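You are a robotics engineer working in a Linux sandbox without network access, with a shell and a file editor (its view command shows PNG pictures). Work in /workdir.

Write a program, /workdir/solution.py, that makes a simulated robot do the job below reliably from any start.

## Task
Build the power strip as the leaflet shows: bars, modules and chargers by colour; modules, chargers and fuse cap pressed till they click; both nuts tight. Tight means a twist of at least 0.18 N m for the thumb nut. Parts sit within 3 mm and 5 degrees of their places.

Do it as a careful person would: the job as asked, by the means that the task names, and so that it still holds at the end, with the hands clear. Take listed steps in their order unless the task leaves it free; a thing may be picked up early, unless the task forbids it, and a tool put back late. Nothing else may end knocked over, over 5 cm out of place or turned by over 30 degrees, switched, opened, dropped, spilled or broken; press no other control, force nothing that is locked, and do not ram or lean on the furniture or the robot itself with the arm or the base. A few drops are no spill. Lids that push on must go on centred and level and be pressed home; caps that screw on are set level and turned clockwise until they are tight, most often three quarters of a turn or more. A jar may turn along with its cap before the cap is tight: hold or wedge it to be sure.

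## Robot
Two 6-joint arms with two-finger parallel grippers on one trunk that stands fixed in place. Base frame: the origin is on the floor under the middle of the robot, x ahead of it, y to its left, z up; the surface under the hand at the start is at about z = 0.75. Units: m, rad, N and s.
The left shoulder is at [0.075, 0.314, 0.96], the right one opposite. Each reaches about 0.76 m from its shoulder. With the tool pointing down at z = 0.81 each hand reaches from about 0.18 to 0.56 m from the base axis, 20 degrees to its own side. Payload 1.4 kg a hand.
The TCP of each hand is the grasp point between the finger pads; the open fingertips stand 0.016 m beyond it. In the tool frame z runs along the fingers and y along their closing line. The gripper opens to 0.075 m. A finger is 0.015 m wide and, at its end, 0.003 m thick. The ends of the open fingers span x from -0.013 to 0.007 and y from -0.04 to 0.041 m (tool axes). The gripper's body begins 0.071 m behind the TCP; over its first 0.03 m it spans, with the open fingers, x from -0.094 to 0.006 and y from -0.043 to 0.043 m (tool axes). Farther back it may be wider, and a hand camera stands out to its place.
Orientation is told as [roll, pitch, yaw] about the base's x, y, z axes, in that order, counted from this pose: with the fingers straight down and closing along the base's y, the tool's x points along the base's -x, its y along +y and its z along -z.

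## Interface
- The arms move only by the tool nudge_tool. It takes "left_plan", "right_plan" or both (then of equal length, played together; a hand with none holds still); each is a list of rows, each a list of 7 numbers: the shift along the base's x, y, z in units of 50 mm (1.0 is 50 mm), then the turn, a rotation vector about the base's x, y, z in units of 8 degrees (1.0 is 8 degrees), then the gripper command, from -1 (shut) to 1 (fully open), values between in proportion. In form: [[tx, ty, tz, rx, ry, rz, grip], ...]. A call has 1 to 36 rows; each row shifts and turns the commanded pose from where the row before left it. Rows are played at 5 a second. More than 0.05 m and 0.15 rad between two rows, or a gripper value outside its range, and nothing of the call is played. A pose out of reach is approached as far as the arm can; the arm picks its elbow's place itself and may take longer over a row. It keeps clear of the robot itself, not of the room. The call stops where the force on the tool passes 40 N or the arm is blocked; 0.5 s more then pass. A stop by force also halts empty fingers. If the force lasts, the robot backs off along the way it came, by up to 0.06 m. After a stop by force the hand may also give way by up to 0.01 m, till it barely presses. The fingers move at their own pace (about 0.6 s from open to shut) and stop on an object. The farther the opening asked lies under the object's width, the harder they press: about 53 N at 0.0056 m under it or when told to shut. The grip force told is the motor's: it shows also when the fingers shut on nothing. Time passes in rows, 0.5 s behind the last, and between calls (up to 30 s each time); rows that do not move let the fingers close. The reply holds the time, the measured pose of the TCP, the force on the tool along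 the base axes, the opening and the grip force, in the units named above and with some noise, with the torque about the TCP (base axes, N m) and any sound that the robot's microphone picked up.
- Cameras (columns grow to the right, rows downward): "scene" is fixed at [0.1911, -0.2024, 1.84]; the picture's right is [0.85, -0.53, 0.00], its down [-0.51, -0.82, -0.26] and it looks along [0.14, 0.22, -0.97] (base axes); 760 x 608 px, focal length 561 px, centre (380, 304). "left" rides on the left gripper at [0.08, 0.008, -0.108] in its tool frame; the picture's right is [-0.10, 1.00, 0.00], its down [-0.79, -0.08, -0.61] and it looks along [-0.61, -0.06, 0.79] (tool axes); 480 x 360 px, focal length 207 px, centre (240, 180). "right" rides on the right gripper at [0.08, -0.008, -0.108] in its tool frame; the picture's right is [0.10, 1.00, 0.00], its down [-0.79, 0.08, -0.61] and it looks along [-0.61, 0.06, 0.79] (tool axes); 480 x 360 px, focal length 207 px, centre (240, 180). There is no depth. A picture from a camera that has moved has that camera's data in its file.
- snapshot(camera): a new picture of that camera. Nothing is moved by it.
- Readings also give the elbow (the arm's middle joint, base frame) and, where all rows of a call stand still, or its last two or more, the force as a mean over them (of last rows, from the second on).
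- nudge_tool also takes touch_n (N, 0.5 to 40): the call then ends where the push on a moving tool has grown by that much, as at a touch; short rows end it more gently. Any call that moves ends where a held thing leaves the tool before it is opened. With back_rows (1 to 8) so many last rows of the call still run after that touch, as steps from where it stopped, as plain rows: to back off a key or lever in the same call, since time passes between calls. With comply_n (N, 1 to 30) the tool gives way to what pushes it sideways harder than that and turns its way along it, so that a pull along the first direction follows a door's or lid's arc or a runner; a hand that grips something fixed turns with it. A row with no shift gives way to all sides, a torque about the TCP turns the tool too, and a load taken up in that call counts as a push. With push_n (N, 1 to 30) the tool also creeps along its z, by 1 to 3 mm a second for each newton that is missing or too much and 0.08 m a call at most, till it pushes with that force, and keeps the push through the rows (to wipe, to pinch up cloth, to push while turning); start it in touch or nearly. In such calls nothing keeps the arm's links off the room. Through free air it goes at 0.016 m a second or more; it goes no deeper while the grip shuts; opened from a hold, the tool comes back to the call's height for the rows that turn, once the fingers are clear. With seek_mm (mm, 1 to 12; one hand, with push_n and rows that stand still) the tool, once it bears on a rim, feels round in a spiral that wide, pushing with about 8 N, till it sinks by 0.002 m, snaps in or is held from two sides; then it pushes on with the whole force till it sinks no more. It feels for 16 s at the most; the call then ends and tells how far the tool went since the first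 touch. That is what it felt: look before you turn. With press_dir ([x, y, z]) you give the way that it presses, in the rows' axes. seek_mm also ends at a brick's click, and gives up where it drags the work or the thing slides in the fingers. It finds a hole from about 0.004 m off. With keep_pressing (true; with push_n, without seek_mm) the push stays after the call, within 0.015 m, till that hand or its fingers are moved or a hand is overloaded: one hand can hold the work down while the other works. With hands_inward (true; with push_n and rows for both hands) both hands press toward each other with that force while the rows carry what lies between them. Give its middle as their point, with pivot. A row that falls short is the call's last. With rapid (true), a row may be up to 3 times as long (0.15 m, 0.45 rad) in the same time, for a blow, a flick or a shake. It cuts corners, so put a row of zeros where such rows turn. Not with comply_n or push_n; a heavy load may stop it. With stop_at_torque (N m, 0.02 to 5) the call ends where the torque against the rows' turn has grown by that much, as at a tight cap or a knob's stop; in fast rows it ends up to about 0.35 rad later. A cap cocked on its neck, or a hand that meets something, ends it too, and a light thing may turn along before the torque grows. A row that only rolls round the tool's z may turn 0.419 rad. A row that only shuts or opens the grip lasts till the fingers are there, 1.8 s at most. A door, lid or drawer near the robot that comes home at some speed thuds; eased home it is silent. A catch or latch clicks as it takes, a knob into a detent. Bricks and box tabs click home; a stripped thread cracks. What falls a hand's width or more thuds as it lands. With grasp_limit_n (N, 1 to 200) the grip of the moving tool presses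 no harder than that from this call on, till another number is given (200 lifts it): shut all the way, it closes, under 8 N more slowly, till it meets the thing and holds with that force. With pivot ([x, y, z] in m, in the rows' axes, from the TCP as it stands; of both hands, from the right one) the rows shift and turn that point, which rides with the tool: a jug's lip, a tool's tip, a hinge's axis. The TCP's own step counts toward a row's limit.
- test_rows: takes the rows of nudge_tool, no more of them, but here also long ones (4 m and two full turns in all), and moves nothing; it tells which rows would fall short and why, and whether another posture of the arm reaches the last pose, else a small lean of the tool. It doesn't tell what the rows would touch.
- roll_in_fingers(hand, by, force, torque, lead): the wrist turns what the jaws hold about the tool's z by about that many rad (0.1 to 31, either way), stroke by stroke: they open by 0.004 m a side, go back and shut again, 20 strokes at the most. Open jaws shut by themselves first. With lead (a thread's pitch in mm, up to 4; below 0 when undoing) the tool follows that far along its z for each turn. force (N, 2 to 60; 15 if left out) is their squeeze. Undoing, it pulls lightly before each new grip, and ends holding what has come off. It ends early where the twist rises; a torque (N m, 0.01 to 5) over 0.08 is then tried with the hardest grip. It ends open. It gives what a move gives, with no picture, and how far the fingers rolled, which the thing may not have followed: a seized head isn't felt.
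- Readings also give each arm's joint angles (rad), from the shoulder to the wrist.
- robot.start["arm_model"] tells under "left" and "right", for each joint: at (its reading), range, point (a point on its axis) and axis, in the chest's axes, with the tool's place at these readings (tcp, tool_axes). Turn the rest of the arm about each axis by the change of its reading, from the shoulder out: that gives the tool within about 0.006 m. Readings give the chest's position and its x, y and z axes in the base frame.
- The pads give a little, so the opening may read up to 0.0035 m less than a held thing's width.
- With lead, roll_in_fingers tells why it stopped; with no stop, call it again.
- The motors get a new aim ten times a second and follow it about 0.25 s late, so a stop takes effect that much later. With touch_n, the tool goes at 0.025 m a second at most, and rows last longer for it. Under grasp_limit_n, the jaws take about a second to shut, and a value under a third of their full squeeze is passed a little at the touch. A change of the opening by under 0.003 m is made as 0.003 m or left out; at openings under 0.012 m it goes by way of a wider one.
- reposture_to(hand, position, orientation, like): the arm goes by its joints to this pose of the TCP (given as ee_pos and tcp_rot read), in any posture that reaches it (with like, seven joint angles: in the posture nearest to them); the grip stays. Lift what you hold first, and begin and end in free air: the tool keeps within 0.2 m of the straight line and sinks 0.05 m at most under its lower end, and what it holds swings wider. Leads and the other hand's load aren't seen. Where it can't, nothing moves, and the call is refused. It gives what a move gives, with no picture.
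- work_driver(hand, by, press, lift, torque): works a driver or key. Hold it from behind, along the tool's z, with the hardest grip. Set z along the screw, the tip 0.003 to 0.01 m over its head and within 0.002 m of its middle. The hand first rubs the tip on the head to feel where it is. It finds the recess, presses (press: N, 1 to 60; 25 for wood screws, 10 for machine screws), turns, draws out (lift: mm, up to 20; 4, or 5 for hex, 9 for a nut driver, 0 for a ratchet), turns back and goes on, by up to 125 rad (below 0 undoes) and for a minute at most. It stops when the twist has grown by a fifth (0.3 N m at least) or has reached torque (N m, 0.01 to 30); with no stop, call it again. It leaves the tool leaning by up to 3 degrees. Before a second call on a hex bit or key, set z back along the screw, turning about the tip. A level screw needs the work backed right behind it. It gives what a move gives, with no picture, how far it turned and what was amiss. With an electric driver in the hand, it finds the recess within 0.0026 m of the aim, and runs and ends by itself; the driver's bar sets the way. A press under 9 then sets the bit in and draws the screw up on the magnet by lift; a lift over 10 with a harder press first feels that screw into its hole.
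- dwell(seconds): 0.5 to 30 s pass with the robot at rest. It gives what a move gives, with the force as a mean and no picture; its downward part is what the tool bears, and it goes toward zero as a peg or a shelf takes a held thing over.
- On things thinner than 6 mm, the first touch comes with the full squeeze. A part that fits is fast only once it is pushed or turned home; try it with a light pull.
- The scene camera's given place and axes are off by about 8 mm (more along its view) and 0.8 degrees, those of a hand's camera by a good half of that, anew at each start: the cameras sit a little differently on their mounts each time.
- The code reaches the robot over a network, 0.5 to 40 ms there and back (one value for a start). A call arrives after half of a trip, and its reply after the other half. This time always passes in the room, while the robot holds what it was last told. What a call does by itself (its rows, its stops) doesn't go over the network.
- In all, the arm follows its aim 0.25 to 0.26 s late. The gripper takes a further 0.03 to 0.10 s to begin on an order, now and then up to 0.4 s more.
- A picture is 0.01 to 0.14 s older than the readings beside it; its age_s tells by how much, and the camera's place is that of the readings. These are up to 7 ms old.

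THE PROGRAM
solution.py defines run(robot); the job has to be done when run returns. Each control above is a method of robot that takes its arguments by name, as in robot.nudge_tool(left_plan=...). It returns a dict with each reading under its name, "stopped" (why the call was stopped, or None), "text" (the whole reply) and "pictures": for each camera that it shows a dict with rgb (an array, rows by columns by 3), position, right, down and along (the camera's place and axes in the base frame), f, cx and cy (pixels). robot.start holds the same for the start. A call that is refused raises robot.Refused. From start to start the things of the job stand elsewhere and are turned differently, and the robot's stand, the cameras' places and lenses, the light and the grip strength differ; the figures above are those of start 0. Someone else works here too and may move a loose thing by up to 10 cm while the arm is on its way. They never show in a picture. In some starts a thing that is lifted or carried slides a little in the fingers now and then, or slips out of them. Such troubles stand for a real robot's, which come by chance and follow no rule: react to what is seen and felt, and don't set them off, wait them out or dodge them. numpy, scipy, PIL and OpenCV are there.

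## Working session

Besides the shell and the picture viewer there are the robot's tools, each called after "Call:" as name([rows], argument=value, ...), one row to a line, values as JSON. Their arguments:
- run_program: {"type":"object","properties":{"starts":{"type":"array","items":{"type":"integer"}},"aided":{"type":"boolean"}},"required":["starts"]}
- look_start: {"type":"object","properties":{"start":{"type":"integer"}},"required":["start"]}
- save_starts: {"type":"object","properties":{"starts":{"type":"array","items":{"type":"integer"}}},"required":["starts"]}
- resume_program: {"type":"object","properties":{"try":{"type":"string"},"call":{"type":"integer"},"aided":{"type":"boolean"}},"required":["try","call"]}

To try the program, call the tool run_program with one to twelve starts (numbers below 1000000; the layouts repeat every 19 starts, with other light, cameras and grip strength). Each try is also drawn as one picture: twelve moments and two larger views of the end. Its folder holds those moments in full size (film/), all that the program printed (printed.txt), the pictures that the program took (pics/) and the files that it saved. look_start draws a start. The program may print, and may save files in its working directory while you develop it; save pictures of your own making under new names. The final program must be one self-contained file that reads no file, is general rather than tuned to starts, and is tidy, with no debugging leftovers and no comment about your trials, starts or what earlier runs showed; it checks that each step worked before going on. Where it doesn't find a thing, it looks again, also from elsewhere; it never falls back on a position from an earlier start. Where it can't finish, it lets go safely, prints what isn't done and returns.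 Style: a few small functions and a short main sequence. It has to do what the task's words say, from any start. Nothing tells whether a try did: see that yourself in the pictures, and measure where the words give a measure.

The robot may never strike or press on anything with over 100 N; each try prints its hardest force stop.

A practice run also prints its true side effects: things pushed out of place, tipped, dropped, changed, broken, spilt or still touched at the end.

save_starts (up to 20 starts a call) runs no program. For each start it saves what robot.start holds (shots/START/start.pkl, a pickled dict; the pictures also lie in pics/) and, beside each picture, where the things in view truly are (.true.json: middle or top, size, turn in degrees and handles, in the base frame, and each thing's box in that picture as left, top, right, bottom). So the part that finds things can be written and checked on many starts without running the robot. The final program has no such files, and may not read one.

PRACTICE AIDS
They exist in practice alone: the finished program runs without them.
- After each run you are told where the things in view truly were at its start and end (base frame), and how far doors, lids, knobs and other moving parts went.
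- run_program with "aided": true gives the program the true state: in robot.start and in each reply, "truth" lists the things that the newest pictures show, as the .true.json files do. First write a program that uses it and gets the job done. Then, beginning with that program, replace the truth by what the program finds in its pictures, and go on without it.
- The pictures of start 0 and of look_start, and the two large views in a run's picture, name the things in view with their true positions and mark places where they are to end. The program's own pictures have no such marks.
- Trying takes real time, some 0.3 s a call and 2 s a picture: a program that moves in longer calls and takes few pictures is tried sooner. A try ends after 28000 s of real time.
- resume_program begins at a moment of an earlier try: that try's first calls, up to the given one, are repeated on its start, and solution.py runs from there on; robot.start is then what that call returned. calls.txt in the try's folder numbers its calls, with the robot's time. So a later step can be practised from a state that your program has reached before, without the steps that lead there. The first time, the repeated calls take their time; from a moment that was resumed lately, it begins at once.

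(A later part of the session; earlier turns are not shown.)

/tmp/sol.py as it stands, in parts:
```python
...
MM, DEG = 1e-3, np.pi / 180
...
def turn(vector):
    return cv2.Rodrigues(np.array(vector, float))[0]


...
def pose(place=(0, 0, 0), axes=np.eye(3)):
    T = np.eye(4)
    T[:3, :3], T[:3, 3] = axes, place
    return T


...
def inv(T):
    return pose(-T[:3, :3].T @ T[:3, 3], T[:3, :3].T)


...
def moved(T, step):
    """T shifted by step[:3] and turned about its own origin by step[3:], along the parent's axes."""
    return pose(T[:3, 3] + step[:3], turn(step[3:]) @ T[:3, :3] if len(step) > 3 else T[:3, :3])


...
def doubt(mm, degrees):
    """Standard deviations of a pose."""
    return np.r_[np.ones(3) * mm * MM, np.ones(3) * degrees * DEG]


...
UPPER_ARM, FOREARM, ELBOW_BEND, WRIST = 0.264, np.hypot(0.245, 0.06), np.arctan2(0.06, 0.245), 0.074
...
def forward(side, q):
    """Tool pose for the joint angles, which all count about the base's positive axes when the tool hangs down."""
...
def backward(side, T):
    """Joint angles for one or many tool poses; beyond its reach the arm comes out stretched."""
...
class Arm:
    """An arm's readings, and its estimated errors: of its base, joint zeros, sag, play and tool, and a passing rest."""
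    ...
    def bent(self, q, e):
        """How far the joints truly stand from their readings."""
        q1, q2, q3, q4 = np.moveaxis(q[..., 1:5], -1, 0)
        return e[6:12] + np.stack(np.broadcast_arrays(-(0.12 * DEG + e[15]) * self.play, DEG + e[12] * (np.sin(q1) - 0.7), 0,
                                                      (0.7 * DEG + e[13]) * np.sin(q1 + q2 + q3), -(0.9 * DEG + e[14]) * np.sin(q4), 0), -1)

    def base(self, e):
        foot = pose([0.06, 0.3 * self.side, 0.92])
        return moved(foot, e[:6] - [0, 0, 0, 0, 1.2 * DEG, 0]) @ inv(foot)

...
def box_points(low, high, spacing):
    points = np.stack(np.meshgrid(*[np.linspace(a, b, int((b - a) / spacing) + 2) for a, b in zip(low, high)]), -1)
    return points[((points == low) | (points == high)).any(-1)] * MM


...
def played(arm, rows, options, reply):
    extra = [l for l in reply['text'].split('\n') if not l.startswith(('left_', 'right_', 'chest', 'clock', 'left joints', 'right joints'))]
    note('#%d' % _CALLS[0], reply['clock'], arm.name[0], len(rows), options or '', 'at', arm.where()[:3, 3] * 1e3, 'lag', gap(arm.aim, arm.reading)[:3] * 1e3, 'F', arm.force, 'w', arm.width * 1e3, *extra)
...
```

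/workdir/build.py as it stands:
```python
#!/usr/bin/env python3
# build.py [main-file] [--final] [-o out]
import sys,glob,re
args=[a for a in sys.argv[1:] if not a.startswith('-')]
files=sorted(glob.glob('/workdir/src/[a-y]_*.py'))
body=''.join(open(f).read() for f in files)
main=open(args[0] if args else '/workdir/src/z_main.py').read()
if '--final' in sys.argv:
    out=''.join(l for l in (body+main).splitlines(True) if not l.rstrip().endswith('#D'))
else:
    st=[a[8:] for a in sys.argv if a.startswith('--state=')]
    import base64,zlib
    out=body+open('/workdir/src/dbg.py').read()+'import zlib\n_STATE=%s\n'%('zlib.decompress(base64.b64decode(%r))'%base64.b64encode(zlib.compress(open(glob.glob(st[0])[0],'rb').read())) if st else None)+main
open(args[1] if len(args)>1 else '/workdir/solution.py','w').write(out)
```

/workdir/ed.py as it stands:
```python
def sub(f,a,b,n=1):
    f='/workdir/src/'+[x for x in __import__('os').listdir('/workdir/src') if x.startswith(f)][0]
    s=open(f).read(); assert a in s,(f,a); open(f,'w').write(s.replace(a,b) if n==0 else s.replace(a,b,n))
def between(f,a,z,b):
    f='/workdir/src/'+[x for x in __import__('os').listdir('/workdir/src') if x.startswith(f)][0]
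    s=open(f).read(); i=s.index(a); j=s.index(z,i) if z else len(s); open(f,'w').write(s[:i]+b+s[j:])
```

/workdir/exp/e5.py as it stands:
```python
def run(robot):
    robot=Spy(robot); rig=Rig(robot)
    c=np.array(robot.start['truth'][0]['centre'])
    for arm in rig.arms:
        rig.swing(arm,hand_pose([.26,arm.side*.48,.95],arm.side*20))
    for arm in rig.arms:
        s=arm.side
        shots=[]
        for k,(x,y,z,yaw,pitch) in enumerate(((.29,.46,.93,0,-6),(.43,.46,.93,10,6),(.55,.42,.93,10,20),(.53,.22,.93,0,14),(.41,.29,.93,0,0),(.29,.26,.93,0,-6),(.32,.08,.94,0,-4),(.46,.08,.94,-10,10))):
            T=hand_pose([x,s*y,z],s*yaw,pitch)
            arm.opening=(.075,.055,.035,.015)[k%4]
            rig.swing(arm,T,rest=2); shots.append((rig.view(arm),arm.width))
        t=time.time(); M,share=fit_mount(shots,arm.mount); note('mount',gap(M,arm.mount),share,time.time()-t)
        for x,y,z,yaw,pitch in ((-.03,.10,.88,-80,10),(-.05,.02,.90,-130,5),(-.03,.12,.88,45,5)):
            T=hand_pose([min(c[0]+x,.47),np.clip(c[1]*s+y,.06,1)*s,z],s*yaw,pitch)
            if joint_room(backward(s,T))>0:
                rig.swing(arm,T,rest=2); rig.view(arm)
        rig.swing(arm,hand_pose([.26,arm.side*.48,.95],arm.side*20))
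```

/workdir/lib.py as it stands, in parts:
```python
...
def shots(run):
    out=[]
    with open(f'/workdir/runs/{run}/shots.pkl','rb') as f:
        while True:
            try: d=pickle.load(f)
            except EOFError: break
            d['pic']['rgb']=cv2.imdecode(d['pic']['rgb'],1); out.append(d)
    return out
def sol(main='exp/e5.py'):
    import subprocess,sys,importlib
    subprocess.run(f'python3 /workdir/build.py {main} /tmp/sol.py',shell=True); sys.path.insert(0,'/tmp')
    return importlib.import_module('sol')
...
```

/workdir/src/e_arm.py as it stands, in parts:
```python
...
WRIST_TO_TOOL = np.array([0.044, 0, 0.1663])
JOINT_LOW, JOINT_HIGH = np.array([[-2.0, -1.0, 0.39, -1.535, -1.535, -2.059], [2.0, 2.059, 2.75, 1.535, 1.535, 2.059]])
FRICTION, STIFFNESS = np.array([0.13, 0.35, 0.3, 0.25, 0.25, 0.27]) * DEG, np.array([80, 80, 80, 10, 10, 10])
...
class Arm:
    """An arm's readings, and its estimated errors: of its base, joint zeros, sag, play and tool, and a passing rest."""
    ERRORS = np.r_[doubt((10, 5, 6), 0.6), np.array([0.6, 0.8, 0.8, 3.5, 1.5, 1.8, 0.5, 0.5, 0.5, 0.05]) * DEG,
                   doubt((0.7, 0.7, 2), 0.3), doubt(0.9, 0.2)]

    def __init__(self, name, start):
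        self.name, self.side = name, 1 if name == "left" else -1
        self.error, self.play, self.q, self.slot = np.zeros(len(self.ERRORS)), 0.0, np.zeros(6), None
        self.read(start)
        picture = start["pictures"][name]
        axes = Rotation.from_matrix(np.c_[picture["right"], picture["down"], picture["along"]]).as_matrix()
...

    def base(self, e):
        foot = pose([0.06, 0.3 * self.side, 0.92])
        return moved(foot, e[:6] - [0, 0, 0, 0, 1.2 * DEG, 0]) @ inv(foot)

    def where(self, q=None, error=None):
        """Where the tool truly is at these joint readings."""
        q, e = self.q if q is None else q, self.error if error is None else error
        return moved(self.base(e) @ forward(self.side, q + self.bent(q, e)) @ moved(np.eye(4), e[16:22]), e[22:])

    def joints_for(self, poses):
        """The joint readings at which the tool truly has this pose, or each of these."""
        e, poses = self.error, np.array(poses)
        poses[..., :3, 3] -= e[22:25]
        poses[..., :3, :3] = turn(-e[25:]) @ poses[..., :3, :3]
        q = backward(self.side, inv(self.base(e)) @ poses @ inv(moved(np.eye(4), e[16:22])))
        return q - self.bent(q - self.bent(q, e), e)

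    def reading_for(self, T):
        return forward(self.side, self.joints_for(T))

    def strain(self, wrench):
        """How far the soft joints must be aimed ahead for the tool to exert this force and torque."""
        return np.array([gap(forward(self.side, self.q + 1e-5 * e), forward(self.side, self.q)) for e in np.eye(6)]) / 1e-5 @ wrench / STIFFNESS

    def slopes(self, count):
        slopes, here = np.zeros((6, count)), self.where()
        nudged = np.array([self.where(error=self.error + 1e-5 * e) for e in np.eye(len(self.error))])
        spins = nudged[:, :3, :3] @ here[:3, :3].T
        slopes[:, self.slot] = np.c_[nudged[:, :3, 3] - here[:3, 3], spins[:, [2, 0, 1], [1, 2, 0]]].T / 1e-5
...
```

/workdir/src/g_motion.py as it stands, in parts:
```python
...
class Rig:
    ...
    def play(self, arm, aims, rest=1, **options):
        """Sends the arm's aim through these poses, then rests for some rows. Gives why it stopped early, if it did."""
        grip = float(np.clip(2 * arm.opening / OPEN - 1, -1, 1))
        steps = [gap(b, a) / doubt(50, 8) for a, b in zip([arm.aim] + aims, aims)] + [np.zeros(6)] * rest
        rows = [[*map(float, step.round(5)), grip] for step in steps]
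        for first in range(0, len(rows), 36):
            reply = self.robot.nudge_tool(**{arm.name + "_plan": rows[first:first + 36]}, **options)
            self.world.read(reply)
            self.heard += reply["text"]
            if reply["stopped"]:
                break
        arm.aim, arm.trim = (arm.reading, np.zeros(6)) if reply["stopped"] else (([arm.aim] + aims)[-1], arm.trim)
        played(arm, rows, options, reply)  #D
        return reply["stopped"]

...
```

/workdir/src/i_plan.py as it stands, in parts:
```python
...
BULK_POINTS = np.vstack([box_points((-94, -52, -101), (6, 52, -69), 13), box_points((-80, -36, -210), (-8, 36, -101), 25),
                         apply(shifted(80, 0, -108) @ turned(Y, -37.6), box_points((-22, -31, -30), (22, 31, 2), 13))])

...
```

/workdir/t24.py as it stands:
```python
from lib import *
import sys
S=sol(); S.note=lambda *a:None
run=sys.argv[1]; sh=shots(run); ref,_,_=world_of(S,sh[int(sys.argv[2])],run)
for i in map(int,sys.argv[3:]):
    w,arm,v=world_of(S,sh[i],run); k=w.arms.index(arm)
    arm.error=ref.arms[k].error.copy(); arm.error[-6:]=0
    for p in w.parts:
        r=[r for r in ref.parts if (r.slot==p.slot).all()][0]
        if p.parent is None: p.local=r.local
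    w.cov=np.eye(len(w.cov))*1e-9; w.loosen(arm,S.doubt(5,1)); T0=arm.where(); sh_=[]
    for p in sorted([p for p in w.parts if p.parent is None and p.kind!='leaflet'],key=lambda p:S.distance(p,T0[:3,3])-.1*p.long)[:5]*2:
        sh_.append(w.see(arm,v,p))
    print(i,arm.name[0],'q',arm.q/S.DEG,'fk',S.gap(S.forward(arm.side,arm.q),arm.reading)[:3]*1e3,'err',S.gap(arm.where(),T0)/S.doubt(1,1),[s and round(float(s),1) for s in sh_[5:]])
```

```bash
cd /workdir && grep -E '^(Q|TOUCH)' runs/019_start41/log.txt | cut -c1-220
```

```text
Q left [-43.9  23.5 114.4] [ 43.9  23.5   0.  114.3  22.2  90.1   0.3]
Q left [-44.2  34.   93.9] [44.2 33.9  0.  94.  40.1 89.9 -0.3]
Q left [-43.8  43.8  74.1] [43.8 43.7  0.  74.2 57.9 90.2  0.1]
Q left [-44.1  48.7  64.4] [44.1 48.7  0.  64.4 66.7 90.   0. ]
Q left [-43.9  53.6  54.6] [43.9 53.6  0.  54.6 71.9 90.   0. ]
Q left [-44.   56.7  48.4] [44.  56.8  0.  48.4 75.  90.   0. ]
Q left [-43.9  59.5  42.9] [43.8 59.5  0.  42.9 77.7 90.1 -0.1]
Q left [-44.1  62.7  36.5] [44.1 62.8  0.  36.3 81.1 90.2  0.1]
Q left [-43.9  65.2  31.3] [43.8 65.2  0.  31.4 82.5 90.  -0.1]
Q left [-44.1  66.9  27.9] [44.1 67.1  0.  27.6 82.5 90.   0.2]
Q left [-44.   68.1  26.4] [44.  68.2  0.  26.2 82.6 90.   0. ]
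Q left [-44.2  65.8  30.3] [44.2 65.9  0.  30.1 82.7 89.9  0.2]
Q left [-44.2  59.4  43.3] [44.2 59.3  0.  43.4 81.4 90.1  0.3]
Q left [-44.   53.2  55.8] [44.  53.1  0.  55.9 73.  90.  -0.2]
Q left [-44.   43.6  74.5] [44.1 43.7  0.  74.3 58.8 90.1  0.2]
Q right [ 46.8  23.6 114.1] [ 46.8  23.6   0.  114.1  22.3  89.4  -0.1]
Q right [46.9 33.9 93.8] [47.  33.8  0.  93.9 40.2 90.2 -0.1]
Q right [47.  44.  73.5] [47.  44.1  0.  73.6 58.3 89.9  0.1]
Q right [47.  49.1 63.7] [47.  49.1  0.  63.7 67.2 90.3 -0.4]
Q right [47.  52.9 56. ] [47.  52.9  0.  55.9 71.1 90.   0. ]
Q right [47.  56.6 48.5] [47.  56.7  0.  48.4 75.  90.   0. ]
Q right [46.9 59.8 42.2] [47.  59.7  0.  42.5 78.1 90.   0. ]
Q right [47.1 62.3 37.2] [47.1 62.4  0.  37.  80.6 90.  -0.2]
Q right [46.9 65.2 31.4] [46.9 65.1  0.  31.5 83.5 90.   0.2]
Q right [47.1 68.  25.7] [47.1 67.9  0.  26.  86.  90.  -0.2]
Q right [46.9 70.7 20.3] [46.9 70.1  0.  21.6 88.4 90.   0. ]
Q right [47.1 64.9 32.6] [47.1 64.9  0.  32.4 82.8 90.   0. ]
Q right [46.9 59.2 43.7] [47.  59.1  0.  43.8 77.  90.   0. ]
Q right [47.1 53.2 55.6] [47.1 53.3  0.  55.5 71.1 90.   0.1]
Q right [47.  44.1 73.5] [47.  44.1  0.  73.5 58.3 90.1  0. ]
TOUCH 36 [662.4 454.  769.9] finger 753.2923 bulk 788.1102 [-2.5 -0.4  4.5]
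TOUCH 44 [663.3 451.1 765.9] finger 750.0511 bulk 765.2691 [-3.8 -0.8  5.9]
TOUCH 50 [671.1 452.5 763.4] finger 748.6817 bulk 743.263 [-5.5 -1.3  5.1]
TOUCH 56 [665.9 449.8 766.3] finger 752.1811 bulk 734.9444 [-2.4 -0.9  5. ]
TOUCH 62 [665.6 450.1 782.4] finger 769.4374 bulk 733.6808 [-2.9 -0.5  7.2]
TOUCH 68 [666.6 449.3 799. ] finger 787.341 bulk 733.7806 [-3.5 -0.7  5.2]
```

```bash
cd /workdir && export OMP_NUM_THREADS=1 OPENBLAS_NUM_THREADS=1 && python3 build.py && cat lib.py && time python3 t24.py 019_start41 0 $(seq 0 29)
```

```text
import pickle, json, numpy as np, cv2
def load(s): return pickle.load(open(f'/workdir/shots/{s}/start.pkl','rb'))
def truth(s):
    T={}
    for c in ('scene','left','right'):
        for t in json.load(open(f'/workdir/shots/{s}/pics/000_{c}.true.json'))['things']:
            T[(t['name'],tuple(t['centre']))]=t
    return list(T.values())
def proj(p,P):
    d=np.asarray(P,float)-p['position']
    z=d@p['along']
    return np.stack([p['cx']+p['f']*(d@p['right'])/z,p['cy']+p['f']*(d@p['down'])/z],-1)
def ortho(p,x0,x1,y0,y1,z,res):
    xs=np.arange(x1,x0,-res); ys=np.arange(y1,y0,-res)
    Y,X=np.meshgrid(ys,xs)
    uv=proj(p,np.stack([X,Y,np.full_like(X,z)],-1)).astype(np.float32)
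    return cv2.remap(p['rgb'],uv[...,0]-.5,uv[...,1]-.5,cv2.INTER_CUBIC)
def save(n,im): cv2.imwrite('/workdir/v/'+n,np.ascontiguousarray(im[...,::-1]) if im.ndim==3 else im)
def readpic(path):
    p=json.load(open(path.replace('.png','.json')))
    p={k:(np.array(v) if isinstance(v,list) else v) for k,v in p.items()}
    p['rgb']=cv2.imread(path)[...,::-1].copy()
    return p
def montage(ims,cols):
    h=max(i.shape[0] for i in ims); w=max(i.shape[1] for i in ims)
    rows=(len(ims)+cols-1)//cols
    M=np.zeros((rows*h,cols*w,3),np.uint8)
    for k,i in enumerate(ims):
        M[k//cols*h:k//cols*h+i.shape[0],k%cols*w:k%cols*w+i.shape[1]]=i
    return M
def shots(run):
    out=[]
    with open(f'/workdir/runs/{run}/shots.pkl','rb') as f:
        while True:
            try: d=pickle.load(f)
            except EOFError: break
            d['pic']['rgb']=cv2.imdecode(d['pic']['rgb'],1); out.append(d)
    return out
def sol(main='exp/e5.py'):
    import subprocess,sys,importlib
    subprocess.run(f'python3 /workdir/build.py {main} /tmp/sol.py',shell=True); sys.path.insert(0,'/tmp')
    return importlib.import_module('sol')
def world_of(S,d,run):
    """rebuild the world as it was when the shot was taken"""
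    w=S.World(load(int(run.split('start')[1].split('_')[0])%19))
    w.parts=[S.Part(p['name']) for p in d['parts']]
    for a,s in zip(w.arms,d['arms']):
        a.__dict__.update(s); a.held=None if s['held'] is None else w.parts[s['held']]
    for p,s in zip(w.parts,d['parts']):
        p.local,p.slot,p.parent=s['local'],s['slot'],None if s['parent'] is None else (w.arms+w.parts)[s['parent']]
    w.cov=d['cov']; arm=w.arms[d['arm']=='right']
    return w,arm,S.View(d['pic'],arm,w.postures())
def plot(rows,name='a.png',W=1500,H=150):
    ims=[]
    for label,ys in rows:
        ys=np.atleast_2d(np.array(ys,float)); im=np.full((H,W,3),255,np.uint8); lo,hi=np.nanmin(ys),np.nanmax(ys)
        for y,c in zip(ys,[(255,0,0),(0,150,0),(0,0,255),(0,0,0)]):
            P=np.int32(np.c_[np.linspace(5,W-5,len(y)),H-5-(y-lo)/(hi-lo+1e-12)*(H-10)]); cv2.polylines(im,[P],False,c,1,cv2.LINE_AA)
            for p in P: cv2.circle(im,tuple(p),2,c,-1)
        cv2.putText(im,'%s  %.2f..%.2f'%(label,lo,hi),(5,14),0,.5,(0,0,0)); im[-1]=0; ims.append(im)
    save(name,np.vstack(ims))
0 l q [-43.9  23.5 114.4  22.1   0.1   0.3] fk [ 0. -0.  0.] err [ 1.7  0.5  0.4 -0.   0.3 -0. ] [0.8, 0.6, 0.6, 0.4, 0.6]
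1 l q [-44.2  34.   93.9  40.2  -0.1  -0.3] fk [-0.  0. -0.] err [ 0.8  0.3  0.1 -0.  -0.1 -0. ] [0.8, 0.9, 0.7, 0.6, 0.8]
2 l q [-43.8  43.8  74.1  57.9   0.2   0.1] fk [0. 0. 0.] err [ 1.3  0.6  0.5  0.1 -0.3  0. ] [0.8, 0.8, 0.7, 0.6, 0.8]
3 l q [-44.1  48.7  64.4  66.7  -0.   -0.1] fk [-0.  0.  0.] err [ 1.6  0.4  0.4  0.1 -0.1 -0. ] [0.8, 0.8, 0.6, 0.7, 0.8]
4 l q [-43.9  53.6  54.6  71.9   0.   -0.1] fk [-0.  0.  0.] err [ 1.8  0.4  0.7  0.1 -0.2  0. ] [0.8, 0.8, 0.5, 0.7, 0.8]
5 l q [-44.   56.7  48.4  75.   -0.    0. ] fk [-0.  0.  0.] err [ 1.9  0.7  0.4  0.1 -0.2 -0. ] [0.8, 0.8, 0.5, 0.7, 0.7]
6 l q [-43.9  59.5  42.9  77.7   0.1  -0.1] fk [ 0. -0.  0.] err [ 0.7  1.3  0.3 -0.  -0.1  0.1] [0.9, 0.8, 0.5, 0.6, 0.8]
7 l q [-44.1  62.7  36.5  80.9   0.2   0.1] fk [ 0.  0. -0.] err [-3.8 -0.1 -0.1  0.1 -0.  -0.2] [0.9, 0.8, 0.5, 0.6, 0.8]
8 l q [-43.9  65.2  31.3  82.6  -0.   -0.1] fk [-0.  0.  0.] err [-5.4  0.5 -0.5 -0.  -0.   0.1] [0.9, 0.8, 0.5, 0.7, 0.8]
9 l q [-44.1  66.9  27.9  82.4   0.    0.2] fk [-0.  0.  0.] err [-8.  -1.2 -1.2 -0.   0.  -0.1] [0.9, 0.8, 0.6, 0.6, 0.7]
10 l q [-44.   68.1  26.4  82.4   0.1  -0. ] fk [ 0. -0.  0.] err [-8.7 -1.7 -0.6 -0.2  0.1 -0.1] [0.9, 0.8, 0.6, 0.6, 0.7]
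11 l q [-44.2  65.8  30.3  82.6  -0.1   0.2] fk [ 0. -0.  0.] err [-7.  -1.5 -1.2 -0.2 -0.1 -0.2] [0.9, 0.8, 0.6, 0.6, 0.8]
12 l q [-44.2  59.4  43.3  81.5   0.1   0.3] fk [0. 0. 0.] err [-1.2 -1.4 -0.3  0.1 -0.1 -0.4] [0.8, 0.8, 0.6, 0.7, 0.8]
13 l q [-44.   53.2  55.8  73.1  -0.1  -0.1] fk [-0. -0.  0.] err [ 0.3 -0.  -0.1  0.1 -0.2 -0.2] [0.8, 0.8, 0.6, 0.6, 0.8]
14 l q [-44.   43.6  74.5  58.7   0.1   0.2] fk [0. 0. 0.] err [-0.1 -0.4 -0.2  0.2 -0.1 -0.2] [0.9, 0.9, 0.7, 0.6, 0.8]
15 r q [ 46.8  23.6 114.1  22.3   0.6   0.2] fk [-0.  0.  0.] err [ 0.4 -0.4  0.2 -0.1 -0.  -0.1] [0.8, 0.6, None, 0.7, 0.7]
16 r q [46.9 33.9 93.8 40.2 -0.1  0.1] fk [-0. -0.  0.] err [-0.2 -0.6  0.2 -0.1 -0.  -0. ] [0.8, 0.7, 0.7, 0.7, None]
17 r q [47.  44.  73.5 58.3  0.1 -0.1] fk [0. 0. 0.] err [-0.7 -0.2 -0.5 -0.2 -0.1  0.1] [0.9, 0.9, 0.7, 0.6, 0.5]
18 r q [47.  49.1 63.7 67.1 -0.3  0.3] fk [-0. -0.  0.] err [-0.5  0.1 -0.4 -0.1 -0.1  0.1] [0.9, 0.9, 0.6, 0.4, 0.9]
19 r q [47.  52.9 56.  71.  -0.  -0.1] fk [ 0. -0.  0.] err [-0.4  0.1  0.  -0.1 -0.2  0.1] [0.8, 0.9, 0.6, 0.6, 0.5]
20 r q [47.  56.6 48.5 75.   0.  -0. ] fk [0. 0. 0.] err [-0.3  0.1 -0.2 -0.1 -0.2  0. ] [0.8, 0.9, 0.7, 0.6, 0.5]
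21 r q [46.9 59.8 42.2 78.3  0.  -0.1] fk [-0. -0. -0.] err [-0.1  0.8  0.6 -0.4  0.   0. ] [0.8, 0.8, 0.7, 0.6, 0.5]
22 r q [47.1 62.3 37.2 80.5 -0.   0.2] fk [0. 0. 0.] err [ 0.4 -0.4 -0.1 -0.1 -0.2 -0.1] [0.8, 0.9, 0.8, 0.6, 0.6]
23 r q [46.9 65.2 31.4 83.6  0.  -0.2] fk [0. 0. 0.] err [-0.1 -0.2 -0.2 -0.1 -0.2  0.1] [0.8, 0.8, 0.7, 0.7, 0.7]
24 r q [47.1 68.  25.7 86.2  0.   0.1] fk [-0. -0.  0.] err [ 0.1 -0.4 -0.4 -0.1 -0.2 -0. ] [0.9, 0.8, 0.7, 0.7, 0.8]
25 r q [46.9 70.7 20.3 89.1  0.  -0. ] fk [ 0. -0. -0.] err [ 0.1  0.2 -0.4 -0.1 -0.3  0. ] [0.9, 0.8, 0.7, 0.7, 0.7]
26 r q [47.1 64.9 32.6 82.6 -0.   0. ] fk [0. 0. 0.] err [ 0.2 -0.3 -0.3 -0.2 -0.1 -0.1] [0.8, 0.8, 0.7, 0.7, 0.6]
27 r q [46.9 59.2 43.7 77.2 -0.   0. ] fk [ 0. -0.  0.] err [ 0.2  0.7  0.8 -0.5  0.2 -0.2] [0.8, 0.8, 0.7, 0.6, 0.6]
28 r q [47.1 53.2 55.6 71.1 -0.  -0.1] fk [-0. -0.  0.] err [ 0.2 -0.7 -0.4 -0.2 -0.1  0. ] [0.9, 0.9, 0.6, 0.6, 0.6]
29 r q [47.  44.1 73.5 58.3 -0.  -0. ] fk [-0. -0.  0.] err [-0.1 -0.8 -0.4 -0.2 -0.1 -0.1] [0.9, 0.9, 0.7, 0.6, 0.5]
real	0m25.595s
user	0m24.974s
sys	0m0.943s
```

```bash
cd /workdir && export OMP_NUM_THREADS=1 OPENBLAS_NUM_THREADS=1 && cat > /tmp/q.py <<'E'
import sys; sys.path.insert(0,'/workdir')
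from lib import *
S=sol()
for run in ['019_start41','018_start39','018_start40','018_start45','017_start21']:
    sh=shots(run)
    for a in sh[-1 if run[:3]!='019' else 0]['arms']:
        e=a['error']; print(run,a['name'],e[:3]*1e3,e[3:16]/S.DEG,e[16:22]/S.doubt(1,1))
E
python3 /tmp/q.py
```

```text
019_start41 left [ 5.4 -0.1 -1.8] [ 0.5  0.6  0.4  0.4  0.1 -0.3  3.8 -1.1 -0.5 -0.1  0.3  0.6 -0. ] [ 0.5  0.2 -1.9  0.1 -0.2 -0. ]
019_start41 right [-12.6  -2.9   4.7] [-0.3  0.5  0.   0.   0.4 -0.3 -1.8  0.5 -1.  -0.4 -0.2  0.3 -0. ] [ 0.4 -0.1 -0.3 -0.  -0.   0. ]
018_start39 left [ 3.8 -1.   4.4] [ 0.4  0.2  0.2  0.2  0.7 -0.5  0.  -0.1 -2.7  0.2 -0.5  0.   0. ] [ 0.8  0.3  1.   0.1 -0.   0. ]
018_start39 right [-6.6  1.6  8.1] [-0.4  0.5 -0.1 -0.1  0.5 -0.3 -2.8  0.2 -0.9 -0.3 -0.3  0.4  0. ] [ 0.5  0.3 -0.1  0.   0.1 -0. ]
018_start40 left [-0.   2.2  2.3] [ 0.5  1.   0.2  0.2 -0.5 -0.2 -0.  -1.2 -0.8  0.  -0.2  0.1  0. ] [ 0.   0.3 -0.2  0.1  0.  -0. ]
018_start40 right [-2.7 -1.5  5.8] [-0.5  0.7 -0.1 -0.1  0.1 -0.  -1.   0.4 -3.1 -0.2  0.1  0.2  0. ] [ 0.7 -0.  -0.4  0.  -0.1  0.1]
018_start45 left [ 1.1 -2.4 -0. ] [ 0.2  0.9 -0.3 -0.3 -0.6 -0.2 -1.5  1.3 -5.4  0.1  0.1  0.1 -0. ] [-0.2 -0.  -0.8 -0.   0.   0.2]
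018_start45 right [-5.7  4.   3.8] [-0.3  0.8  0.3  0.3  0.1 -0.6 -2.2 -3.   0.  -0.3  0.1  0.1  0. ] [-0.   0.3 -0.2  0.1  0.2 -0. ]
017_start21 left [1.8 2.8 0.5] [ 0.4  0.8  0.2  0.2 -0.2 -0.3  0.1 -1.3 -0.7 -0.1 -0.3 -0.1 -0. ] [-0.   0.1 -1.8 -0.1  0.   0. ]
017_start21 right [-1.  -1.1  4.1] [-0.4  0.5 -0.1 -0.1  0.   0.2 -1.1  0.4 -3.  -0.1  0.2  0.3  0. ] [ 0.6 -0.1 -0.2  0.  -0.1  0.1]
```

```bash
cd /workdir && for r in 018_start39 018_start40 018_start41 018_start45; do echo $r; grep TRUE runs/$r/log.txt | head -4 | sed -E "s/'size': \[[^]]*\], //" | cut -c1-200; done; cat t6.py | head -70
```

```text
018_start39
  TRUE brown bar est [652.5 167.  760.4] 93.2 true {'centre': [0.646, 0.162, 0.761], 'yaw': -87.0, 'tilt': 0, 'foot_top_z': [0.752, 0.77]}
  TRUE brown bar est [651.9 167.1 761.4] 92.9 true {'centre': [0.645, 0.162, 0.761], 'yaw': -87.0, 'tilt': 11, 'foot_top_z': [0.752, 0.771]}
  TRUE brown bar est [524.2 -26.4 765.7] 93.1 true {'centre': [0.519, -0.03, 0.767], 'yaw': -87.0, 'tilt': 0, 'foot_top_z': [0.758, 0.776]}
  TRUE chassis est [543.4 -25.7 783.6] -86.8 true {'centre': [0.538, -0.029, 0.784], 'yaw': -87.0, 'tilt': 0, 'foot_top_z': [0.75, 0.819]}
018_start40
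  TRUE brown bar est [496.9 164.8 760.5] 92.9 true {'centre': [0.496, 0.162, 0.761], 'yaw': -87.0, 'tilt': 0, 'foot_top_z': [0.752, 0.77]}
  TRUE brown bar est [497.2 165.3 787.1] 92.8 true {'centre': [0.496, 0.164, 0.787], 'yaw': -87.0, 'tilt': 0, 'foot_top_z': [0.778, 0.796]}
  TRUE brown bar est [368.6 -28.7 765.9] 93.0 true {'centre': [0.369, -0.03, 0.767], 'yaw': -87.0, 'tilt': 0, 'foot_top_z': [0.758, 0.776]}
  TRUE chassis est [387.5 -28.4 783.6] -87.1 true {'centre': [0.388, -0.029, 0.784], 'yaw': -87.0, 'tilt': 0, 'foot_top_z': [0.75, 0.819]}
018_start41
  TRUE brown bar est [539.4 214.1 760.6] 93.2 true {'centre': [0.546, 0.212, 0.761], 'yaw': -87.0, 'tilt': 0, 'foot_top_z': [0.752, 0.77]}
  TRUE brown bar est [537.9 214.9 784.8] 93.2 true {'centre': [0.544, 0.213, 0.785], 'yaw': -87.0, 'tilt': 1, 'foot_top_z': [0.775, 0.794]}
  TRUE brown bar est [411.6  22.1 766. ] 93.2 true {'centre': [0.419, 0.021, 0.767], 'yaw': -87.0, 'tilt': 0, 'foot_top_z': [0.758, 0.776]}
  TRUE chassis est [430.4  21.4 783.6] -86.7 true {'centre': [0.438, 0.021, 0.784], 'yaw': -87.0, 'tilt': 0, 'foot_top_z': [0.75, 0.819]}
018_start45
  TRUE brown bar est [454.4 263.7 760.3] 92.5 true {'centre': [0.446, 0.262, 0.761], 'yaw': -87.0, 'tilt': 0, 'foot_top_z': [0.752, 0.77]}
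  TRUE brown bar est [452.2 263.7 788.4] 92.5 true {'centre': [0.444, 0.262, 0.789], 'yaw': -87.0, 'tilt': 1, 'foot_top_z': [0.78, 0.798]}
  TRUE brown bar est [354.5  61.1 765.3] 94.4 true {'centre': [0.348, 0.059, 0.767], 'yaw': -85.0, 'tilt': 0, 'foot_top_z': [0.758, 0.776]}
  TRUE chassis est [335.1  60.3 783.6] 94.4 true {'centre': [0.329, 0.059, 0.784], 'yaw': 95.0, 'tilt': 0, 'foot_top_z': [0.75, 0.819]}
exec(open('t3.py').read().split('RES={}')[0])
def frames(h,q):
    F=[pose([.06,.3*B.SIDE[h],.92])]
    F.append(F[-1]@pose((0,0,0),B.Rz(q[0]))@pose([.02,0,.04]))
    F.append(F[-1]@pose((0,0,0),B.Ry(q[1]))@pose([0,0,.264]))
    F.append(F[-1]@pose((0,0,0),B.Ry(q[2]-np.pi/2))@pose([.245,0,.06]))
    F.append(F[-1]@pose((0,0,0),B.Ry(q[3]-np.pi/2))@pose([0,0,-.074]))
    F.append(F[-1]@pose((0,0,0),B.Rx(q[4])))
    F.append(F[-1]@pose((0,0,0),B.Rz(q[5])@B.R0)@pose([.044,0,.1663]))
    return F
def tw(F,p):
    R=F[:3,:3]; return np.block([[R,-cross_matrix(p-F[:3,3])@R],[np.zeros((3,3)),R]])
SC=np.r_[[1e3]*3,[1/DEG]*3]
DATA=[]
for s in (0,3,12):
  for h in ('left','right'):
    cs=[c for c in cams if c['s']==s and c['h']==h]
    Ms=[inv(pose(*B.pose(c['r'],h)))@c['C0'] for c in cs]; M=moved(Ms[0],np.mean([gap(m,Ms[0]) for m in Ms],0))
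    Ts=[c['C0']@inv(M) for c in cs]
    Q=np.array([B.ik(h,T[:3,3],T[:3,:3]) for T in Ts]); G=np.array([grav(h,q) for q in Q]); dirn=np.sign(np.diff(Q,axis=0,prepend=Q[:1]))
    def res(x): return np.array([gap(c['C']@inv(moved(M,x[:6])),moved(FK(h,q+x[6:12]),x[12:15])) for c,q in zip(cs,Q)])
    x=least_squares(lambda x:np.r_[(res(x)*SC*[1,1,1,3,3,3]).ravel(),x*20],np.zeros(15),max_nfev=5).x
    rows=[]
    for q,g,dn,c in zip(Q,G,dirn,cs):
        F=frames(h,q+x[6:12]); p=F[-1][:3,3]; W=[tw(f,p) for f in F]
        w6=tw(F[5],p)[:,5]
        J=np.c_[W[0][:,5],W[1][:,4],W[2][:,4],W[3][:,4],W[4][:,3],w6]
        lag=(B.ik(h,*c['r']['cmd'][h])-q)/.005
        rows.append(dict(j=J,m=W[6],b=W[0][:,:3],B=W[0][:,3:],g=J*g,s=J*np.tanh(g/.03),d=J*dn,D=J*lag,l=J*(q-Q.mean(0)),h=np.c_[J*np.sin(q),J*np.cos(q)],H=np.c_[J*np.sin(2*q),J*np.cos(2*q)],r=np.eye(6)[:,3:],
          t=np.hstack([w[:,:3] for w in W[1:6]]),a=np.hstack([w[:,3:] for w in W[1:6]]),
          L=np.vstack([np.kron(np.eye(3),p-[.4,0,.88]),np.zeros((3,9))])))
    DATA.append((s,h,x,res(x),rows,Q))
def fit(mode,show=False):
    out=[]
    for s,h,x,r,rows,Q in DATA:
        w=SC*[1,1,1,3,3,3]/.3
        A=np.array([np.hstack([row[m] for m in mode]) for row in rows])*w[:,None]; y=r*w
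        Hh=np.einsum('nik,nil->kl',A,A)+np.eye(A.shape[2])/.02**2; g=np.einsum('nik,ni->k',A,y)
        out+=[(yy-a@np.linalg.solve(Hh-a.T@a,g-a.T@yy))/w*SC for a,yy in zip(A,y)]
        if show:
            z=np.linalg.solve(Hh,g); k=0; o=[]
            for m in mode:
                n=rows[0][m].shape[1]; v=z[k:k+n]+{'j':x[6:12],'b':x[12:15]}.get(m,0); k+=n
                if m in show: o+=[m,v*(1e3 if m in 'bt' else SC if m=='m' else 1/DEG)]
            print(s,h,*o)
    print(mode.ljust(10),np.median(np.abs(out),0)*1.48,np.std(out,0))
if __name__=='__main__':
  for mode in 'jmb jmbd jmbdB jmbdr jmbdrB jmbdt jmbda jmbdtaB jmbdtaBg jmbdtaBgr jmbdl jmbdh jmbdhH jmbdBh jmbdrL jmbdrLgs jmbdtaBgsh'.split(): fit(mode)
```

```bash
cd /workdir && cp -r src /tmp/src_019
python3 - <<'E'
from ed import *
sub('e_','-1.0, 0.39,','-1.0, 0.45,')
sub('e_','doubt((10, 5, 6), 0.6)','doubt((3, 5, 6), 0.6)')
between('e_','    def base(self, e):','    def reading_for','''    def base(self, e):
        foot = pose([0.06, 0.3 * self.side, 0.92])
        return moved(foot, np.r_[0, 0, 0, e[3:6] - Y * 1.2 * DEG]) @ inv(foot)

    def shift(self, q, e, sense):
        """The shift that offsets most of the wrist's error; it fades as the elbow straightens."""
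        full = e[:3] + X * 0.21 * e[9]
        out = full[0] * np.cos(q[..., 0]) + full[1] * np.sin(q[..., 0])
        most = 0.017 * (q[..., 2] - ELBOW_BEND - sense * np.sign(out) * 4 * DEG)
        return full * np.clip(most / (np.abs(out) + 1e-9), 0, 1)[..., None]

    def where(self, q=None, error=None):
        """Where the tool truly is at these joint readings."""
        q, e = self.q if q is None else q, self.error if error is None else error
        T = self.base(e) @ forward(self.side, q + self.bent(q, e)) @ moved(np.eye(4), e[16:22])
        return moved(T, e[22:] + np.r_[self.shift(q, e, 1), 0, 0, 0])

    def joints_for(self, poses):
        """The joint readings at which the tool truly has this pose, or each of these."""
        e, poses = self.error, np.array(poses)
        poses[..., :3, 3] -= e[22:25]
        poses[..., :3, :3] = turn(-e[25:]) @ poses[..., :3, :3]
        poses = inv(self.base(e)) @ poses @ inv(moved(np.eye(4), e[16:22]))
        poses[..., :3, 3] -= self.shift(backward(self.side, poses), e, -1)
        q = backward(self.side, poses)
        return q - self.bent(q - self.bent(q, e), e)

''')
between('e_','    def reading_for','    def strain','')
sub('i_','box_points((-22, -31, -30), (22, 31, 2), 13)','box_points((-22, -31, -30), (7, 31, 2), 13)')
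sub('g_','''            if reply["stopped"]:
                break
        arm.aim, arm.trim = (arm.reading, np.zeros(6)) if reply["stopped"] else (([arm.aim] + aims)[-1], arm.trim)
        played(arm, rows, options, reply)  #D
        return reply["stopped"]''','''            short = reply["stopped"] or "out of reach" in reply["text"]
            if short:
                break
        arm.aim, arm.trim = (arm.reading, np.zeros(6)) if short else (([arm.aim] + aims)[-1], arm.trim)
        played(arm, rows, options, reply)  #D
        return reply["stopped"]''')
E
grep -n reading_for src/*.py; grep -h "out of reach" runs/018*/log.txt | cut -c1-700; cat lay.py | head -30; cat t18.py
```

```text
#115 202.4 r 24  at [401.1 -40.5 948. ] lag [-38.9   6.6   3.5] F [2.2 0.7 0.3] w 27.6 right hand out of reach, approached as far as the arm can: row 21 (row 21: joint 4 at its end (1 is at the shoulder); short by 0.016 m and 0.07 rad)
from lib import *
ab={'strip chassis':'CH','brown bus bar':'bBr','green bus bar':'bG','blue bus bar':'bBl','module deck':'DK','face plate':'PL','end block':'EB','thumb nut':'N','cartridge fuse':'F','fuse cap':'CAP'}
for s in range(19):
    out=[]
    for t in truth(s):
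        n=t['name']; n=ab.get(n, ('m' if 'module' in n else 'c' if 'charger' in n else '?')+n[:2])
        c=t['centre']; out.append(f"{n}({c[0]*100:.0f},{c[1]*100:.0f}"+(f",{t['yaw']:.0f}" if n[0] in 'bCDP' and n!='CAP' else '')+')')
    print(s,' '.join(out))
from t11 import *
import glob,sys
WAY=[]
S.note=lambda *a:WAY.append(a)
FITS.update(deck=(28,),module=(33,),block=(33,),plate=(53,),nut=(57,),fuse=(52,),cap=(61,),charger=(61,))
def stops_for(w,part,spots):
    if part.long: return []
    rests=[r for r in usual_rests(part) if part.kind!='charger' or r[2,2]<.5]
    T=np.array([pose([*s,0])@turned(Z,y)@r for s in spots for y in range(0,90 if part.kind=='module' else 360,15) for r in rests])
    return list(T[Relief(w,[part]).room(T,part.shape.points[::3],4)>-MM])
def cw(*a):
    try: return cheapest_way(*a)
    except Trouble: return None
def desc(arm,h):
    return 'lean%d roll%d q6=%d'%(np.arccos(-h[2,2])/DEG,np.arcsin(h[2,1])/DEG,arm.joints_for(h)[5]/DEG)
def one(f):
    out=[]
    w,views,tr=pickle.load(open(f,'rb')); ch=w.parts[0]; out.append('L%d'%(int(f[-6:-4])%19))
    for p in w.parts: p.shape=SHAPES[p.name]
    fh=[p for p in w.parts if p.name=='fuse holder']
    if fh: w.put(w.add('fuse'),None,fh[0].where()@shifted(z=3),doubt(1,1))
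    spots=[p.where()[:2,3] for p in w.parts if p.kind in('module','block')]
    order=["brown bar", "green bar", "blue bar", "deck", *[c + " module" for c in BAYS], "end block", "end block", "face plate",'thumb nut','thumb nut','fuse','fuse cap']+[c+' charger' for c in (CHARGERS if ch.where()[1,0]<0 else CHARGERS[::-1])]
    for i,name in enumerate(order):
        ps=sorted([p for p in w.parts if p.name==name and p.parent is None],key=lambda p:-p.where()[1,3])
        if not ps: out.append('  missing '+name); continue
        part=ps[0]; end=0
        if part.kind in('block','nut'): end=np.sign(ch.where()[1,0])*(1 if order[i-1]!=name else -1)
        Se=seats(part,end); t=time.time(); G=Grasps(part); goals=[ch.where()@s for s in Se]
        st=stops_for(w,part,spots+[part.where()[:2,3]]) if part.kind!='fuse' else []
        if part.kind=='bar' and abs(part.where()[2,2])<.5:
            G=Grasps(part,[a*np.sign(part.where()[1,0]) for a in (40,80)]); goals=[pose((.33,0,.9))@turned(Z,heading(part.where()[:3,0]))@turned(X,45)]
        WAY.clear(); way=cw(w,part,G,goals,st); cost=way and WAY[0][2]
        if way:
            pl=[part.where(),*goals,*st]; at=0; s=''
            for a,g,e in WAY[0][3]:
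                arm=w.arms[a]; s+=' | %s w%d %s %s -> %s'%(arm.name[0],G.widths[g]*1e3,(G.held[g]@PAD)[:3,3]*1e3,desc(arm,pl[at]@(G.held if at else G.taken)[g]),desc(arm,pl[e]@G.held[g])); at=e
            if cost>10 or (part.long and cost>5.5): out.append('  %s %.1f %s (%.0fs)'%(name,cost,s,time.time()-t))
        else: h=part.where()@G.taken; ok=np.isfinite([reach_costs(a,h,.015) for a in w.arms]).any(0); R=Relief(w,[part]); out.append('  NONE %s %s reach %d bulk %s'%(name,part.where()[:3,3]*1e3,ok.sum(),R.room(h[ok],BULK_POINTS,7).max()*1e3 if ok.any() else 0))
        part.parent,part.local=ch,Se[0]
    return '\n'.join(out)
from multiprocessing import Pool
fs=[f for f in sorted(glob.glob('/tmp/w_*.pkl')) if len(sys.argv)==1 or str(int(f[-6:-4])%19) in sys.argv]
for o in Pool(2).imap(one,fs): print(o,flush=True)
```

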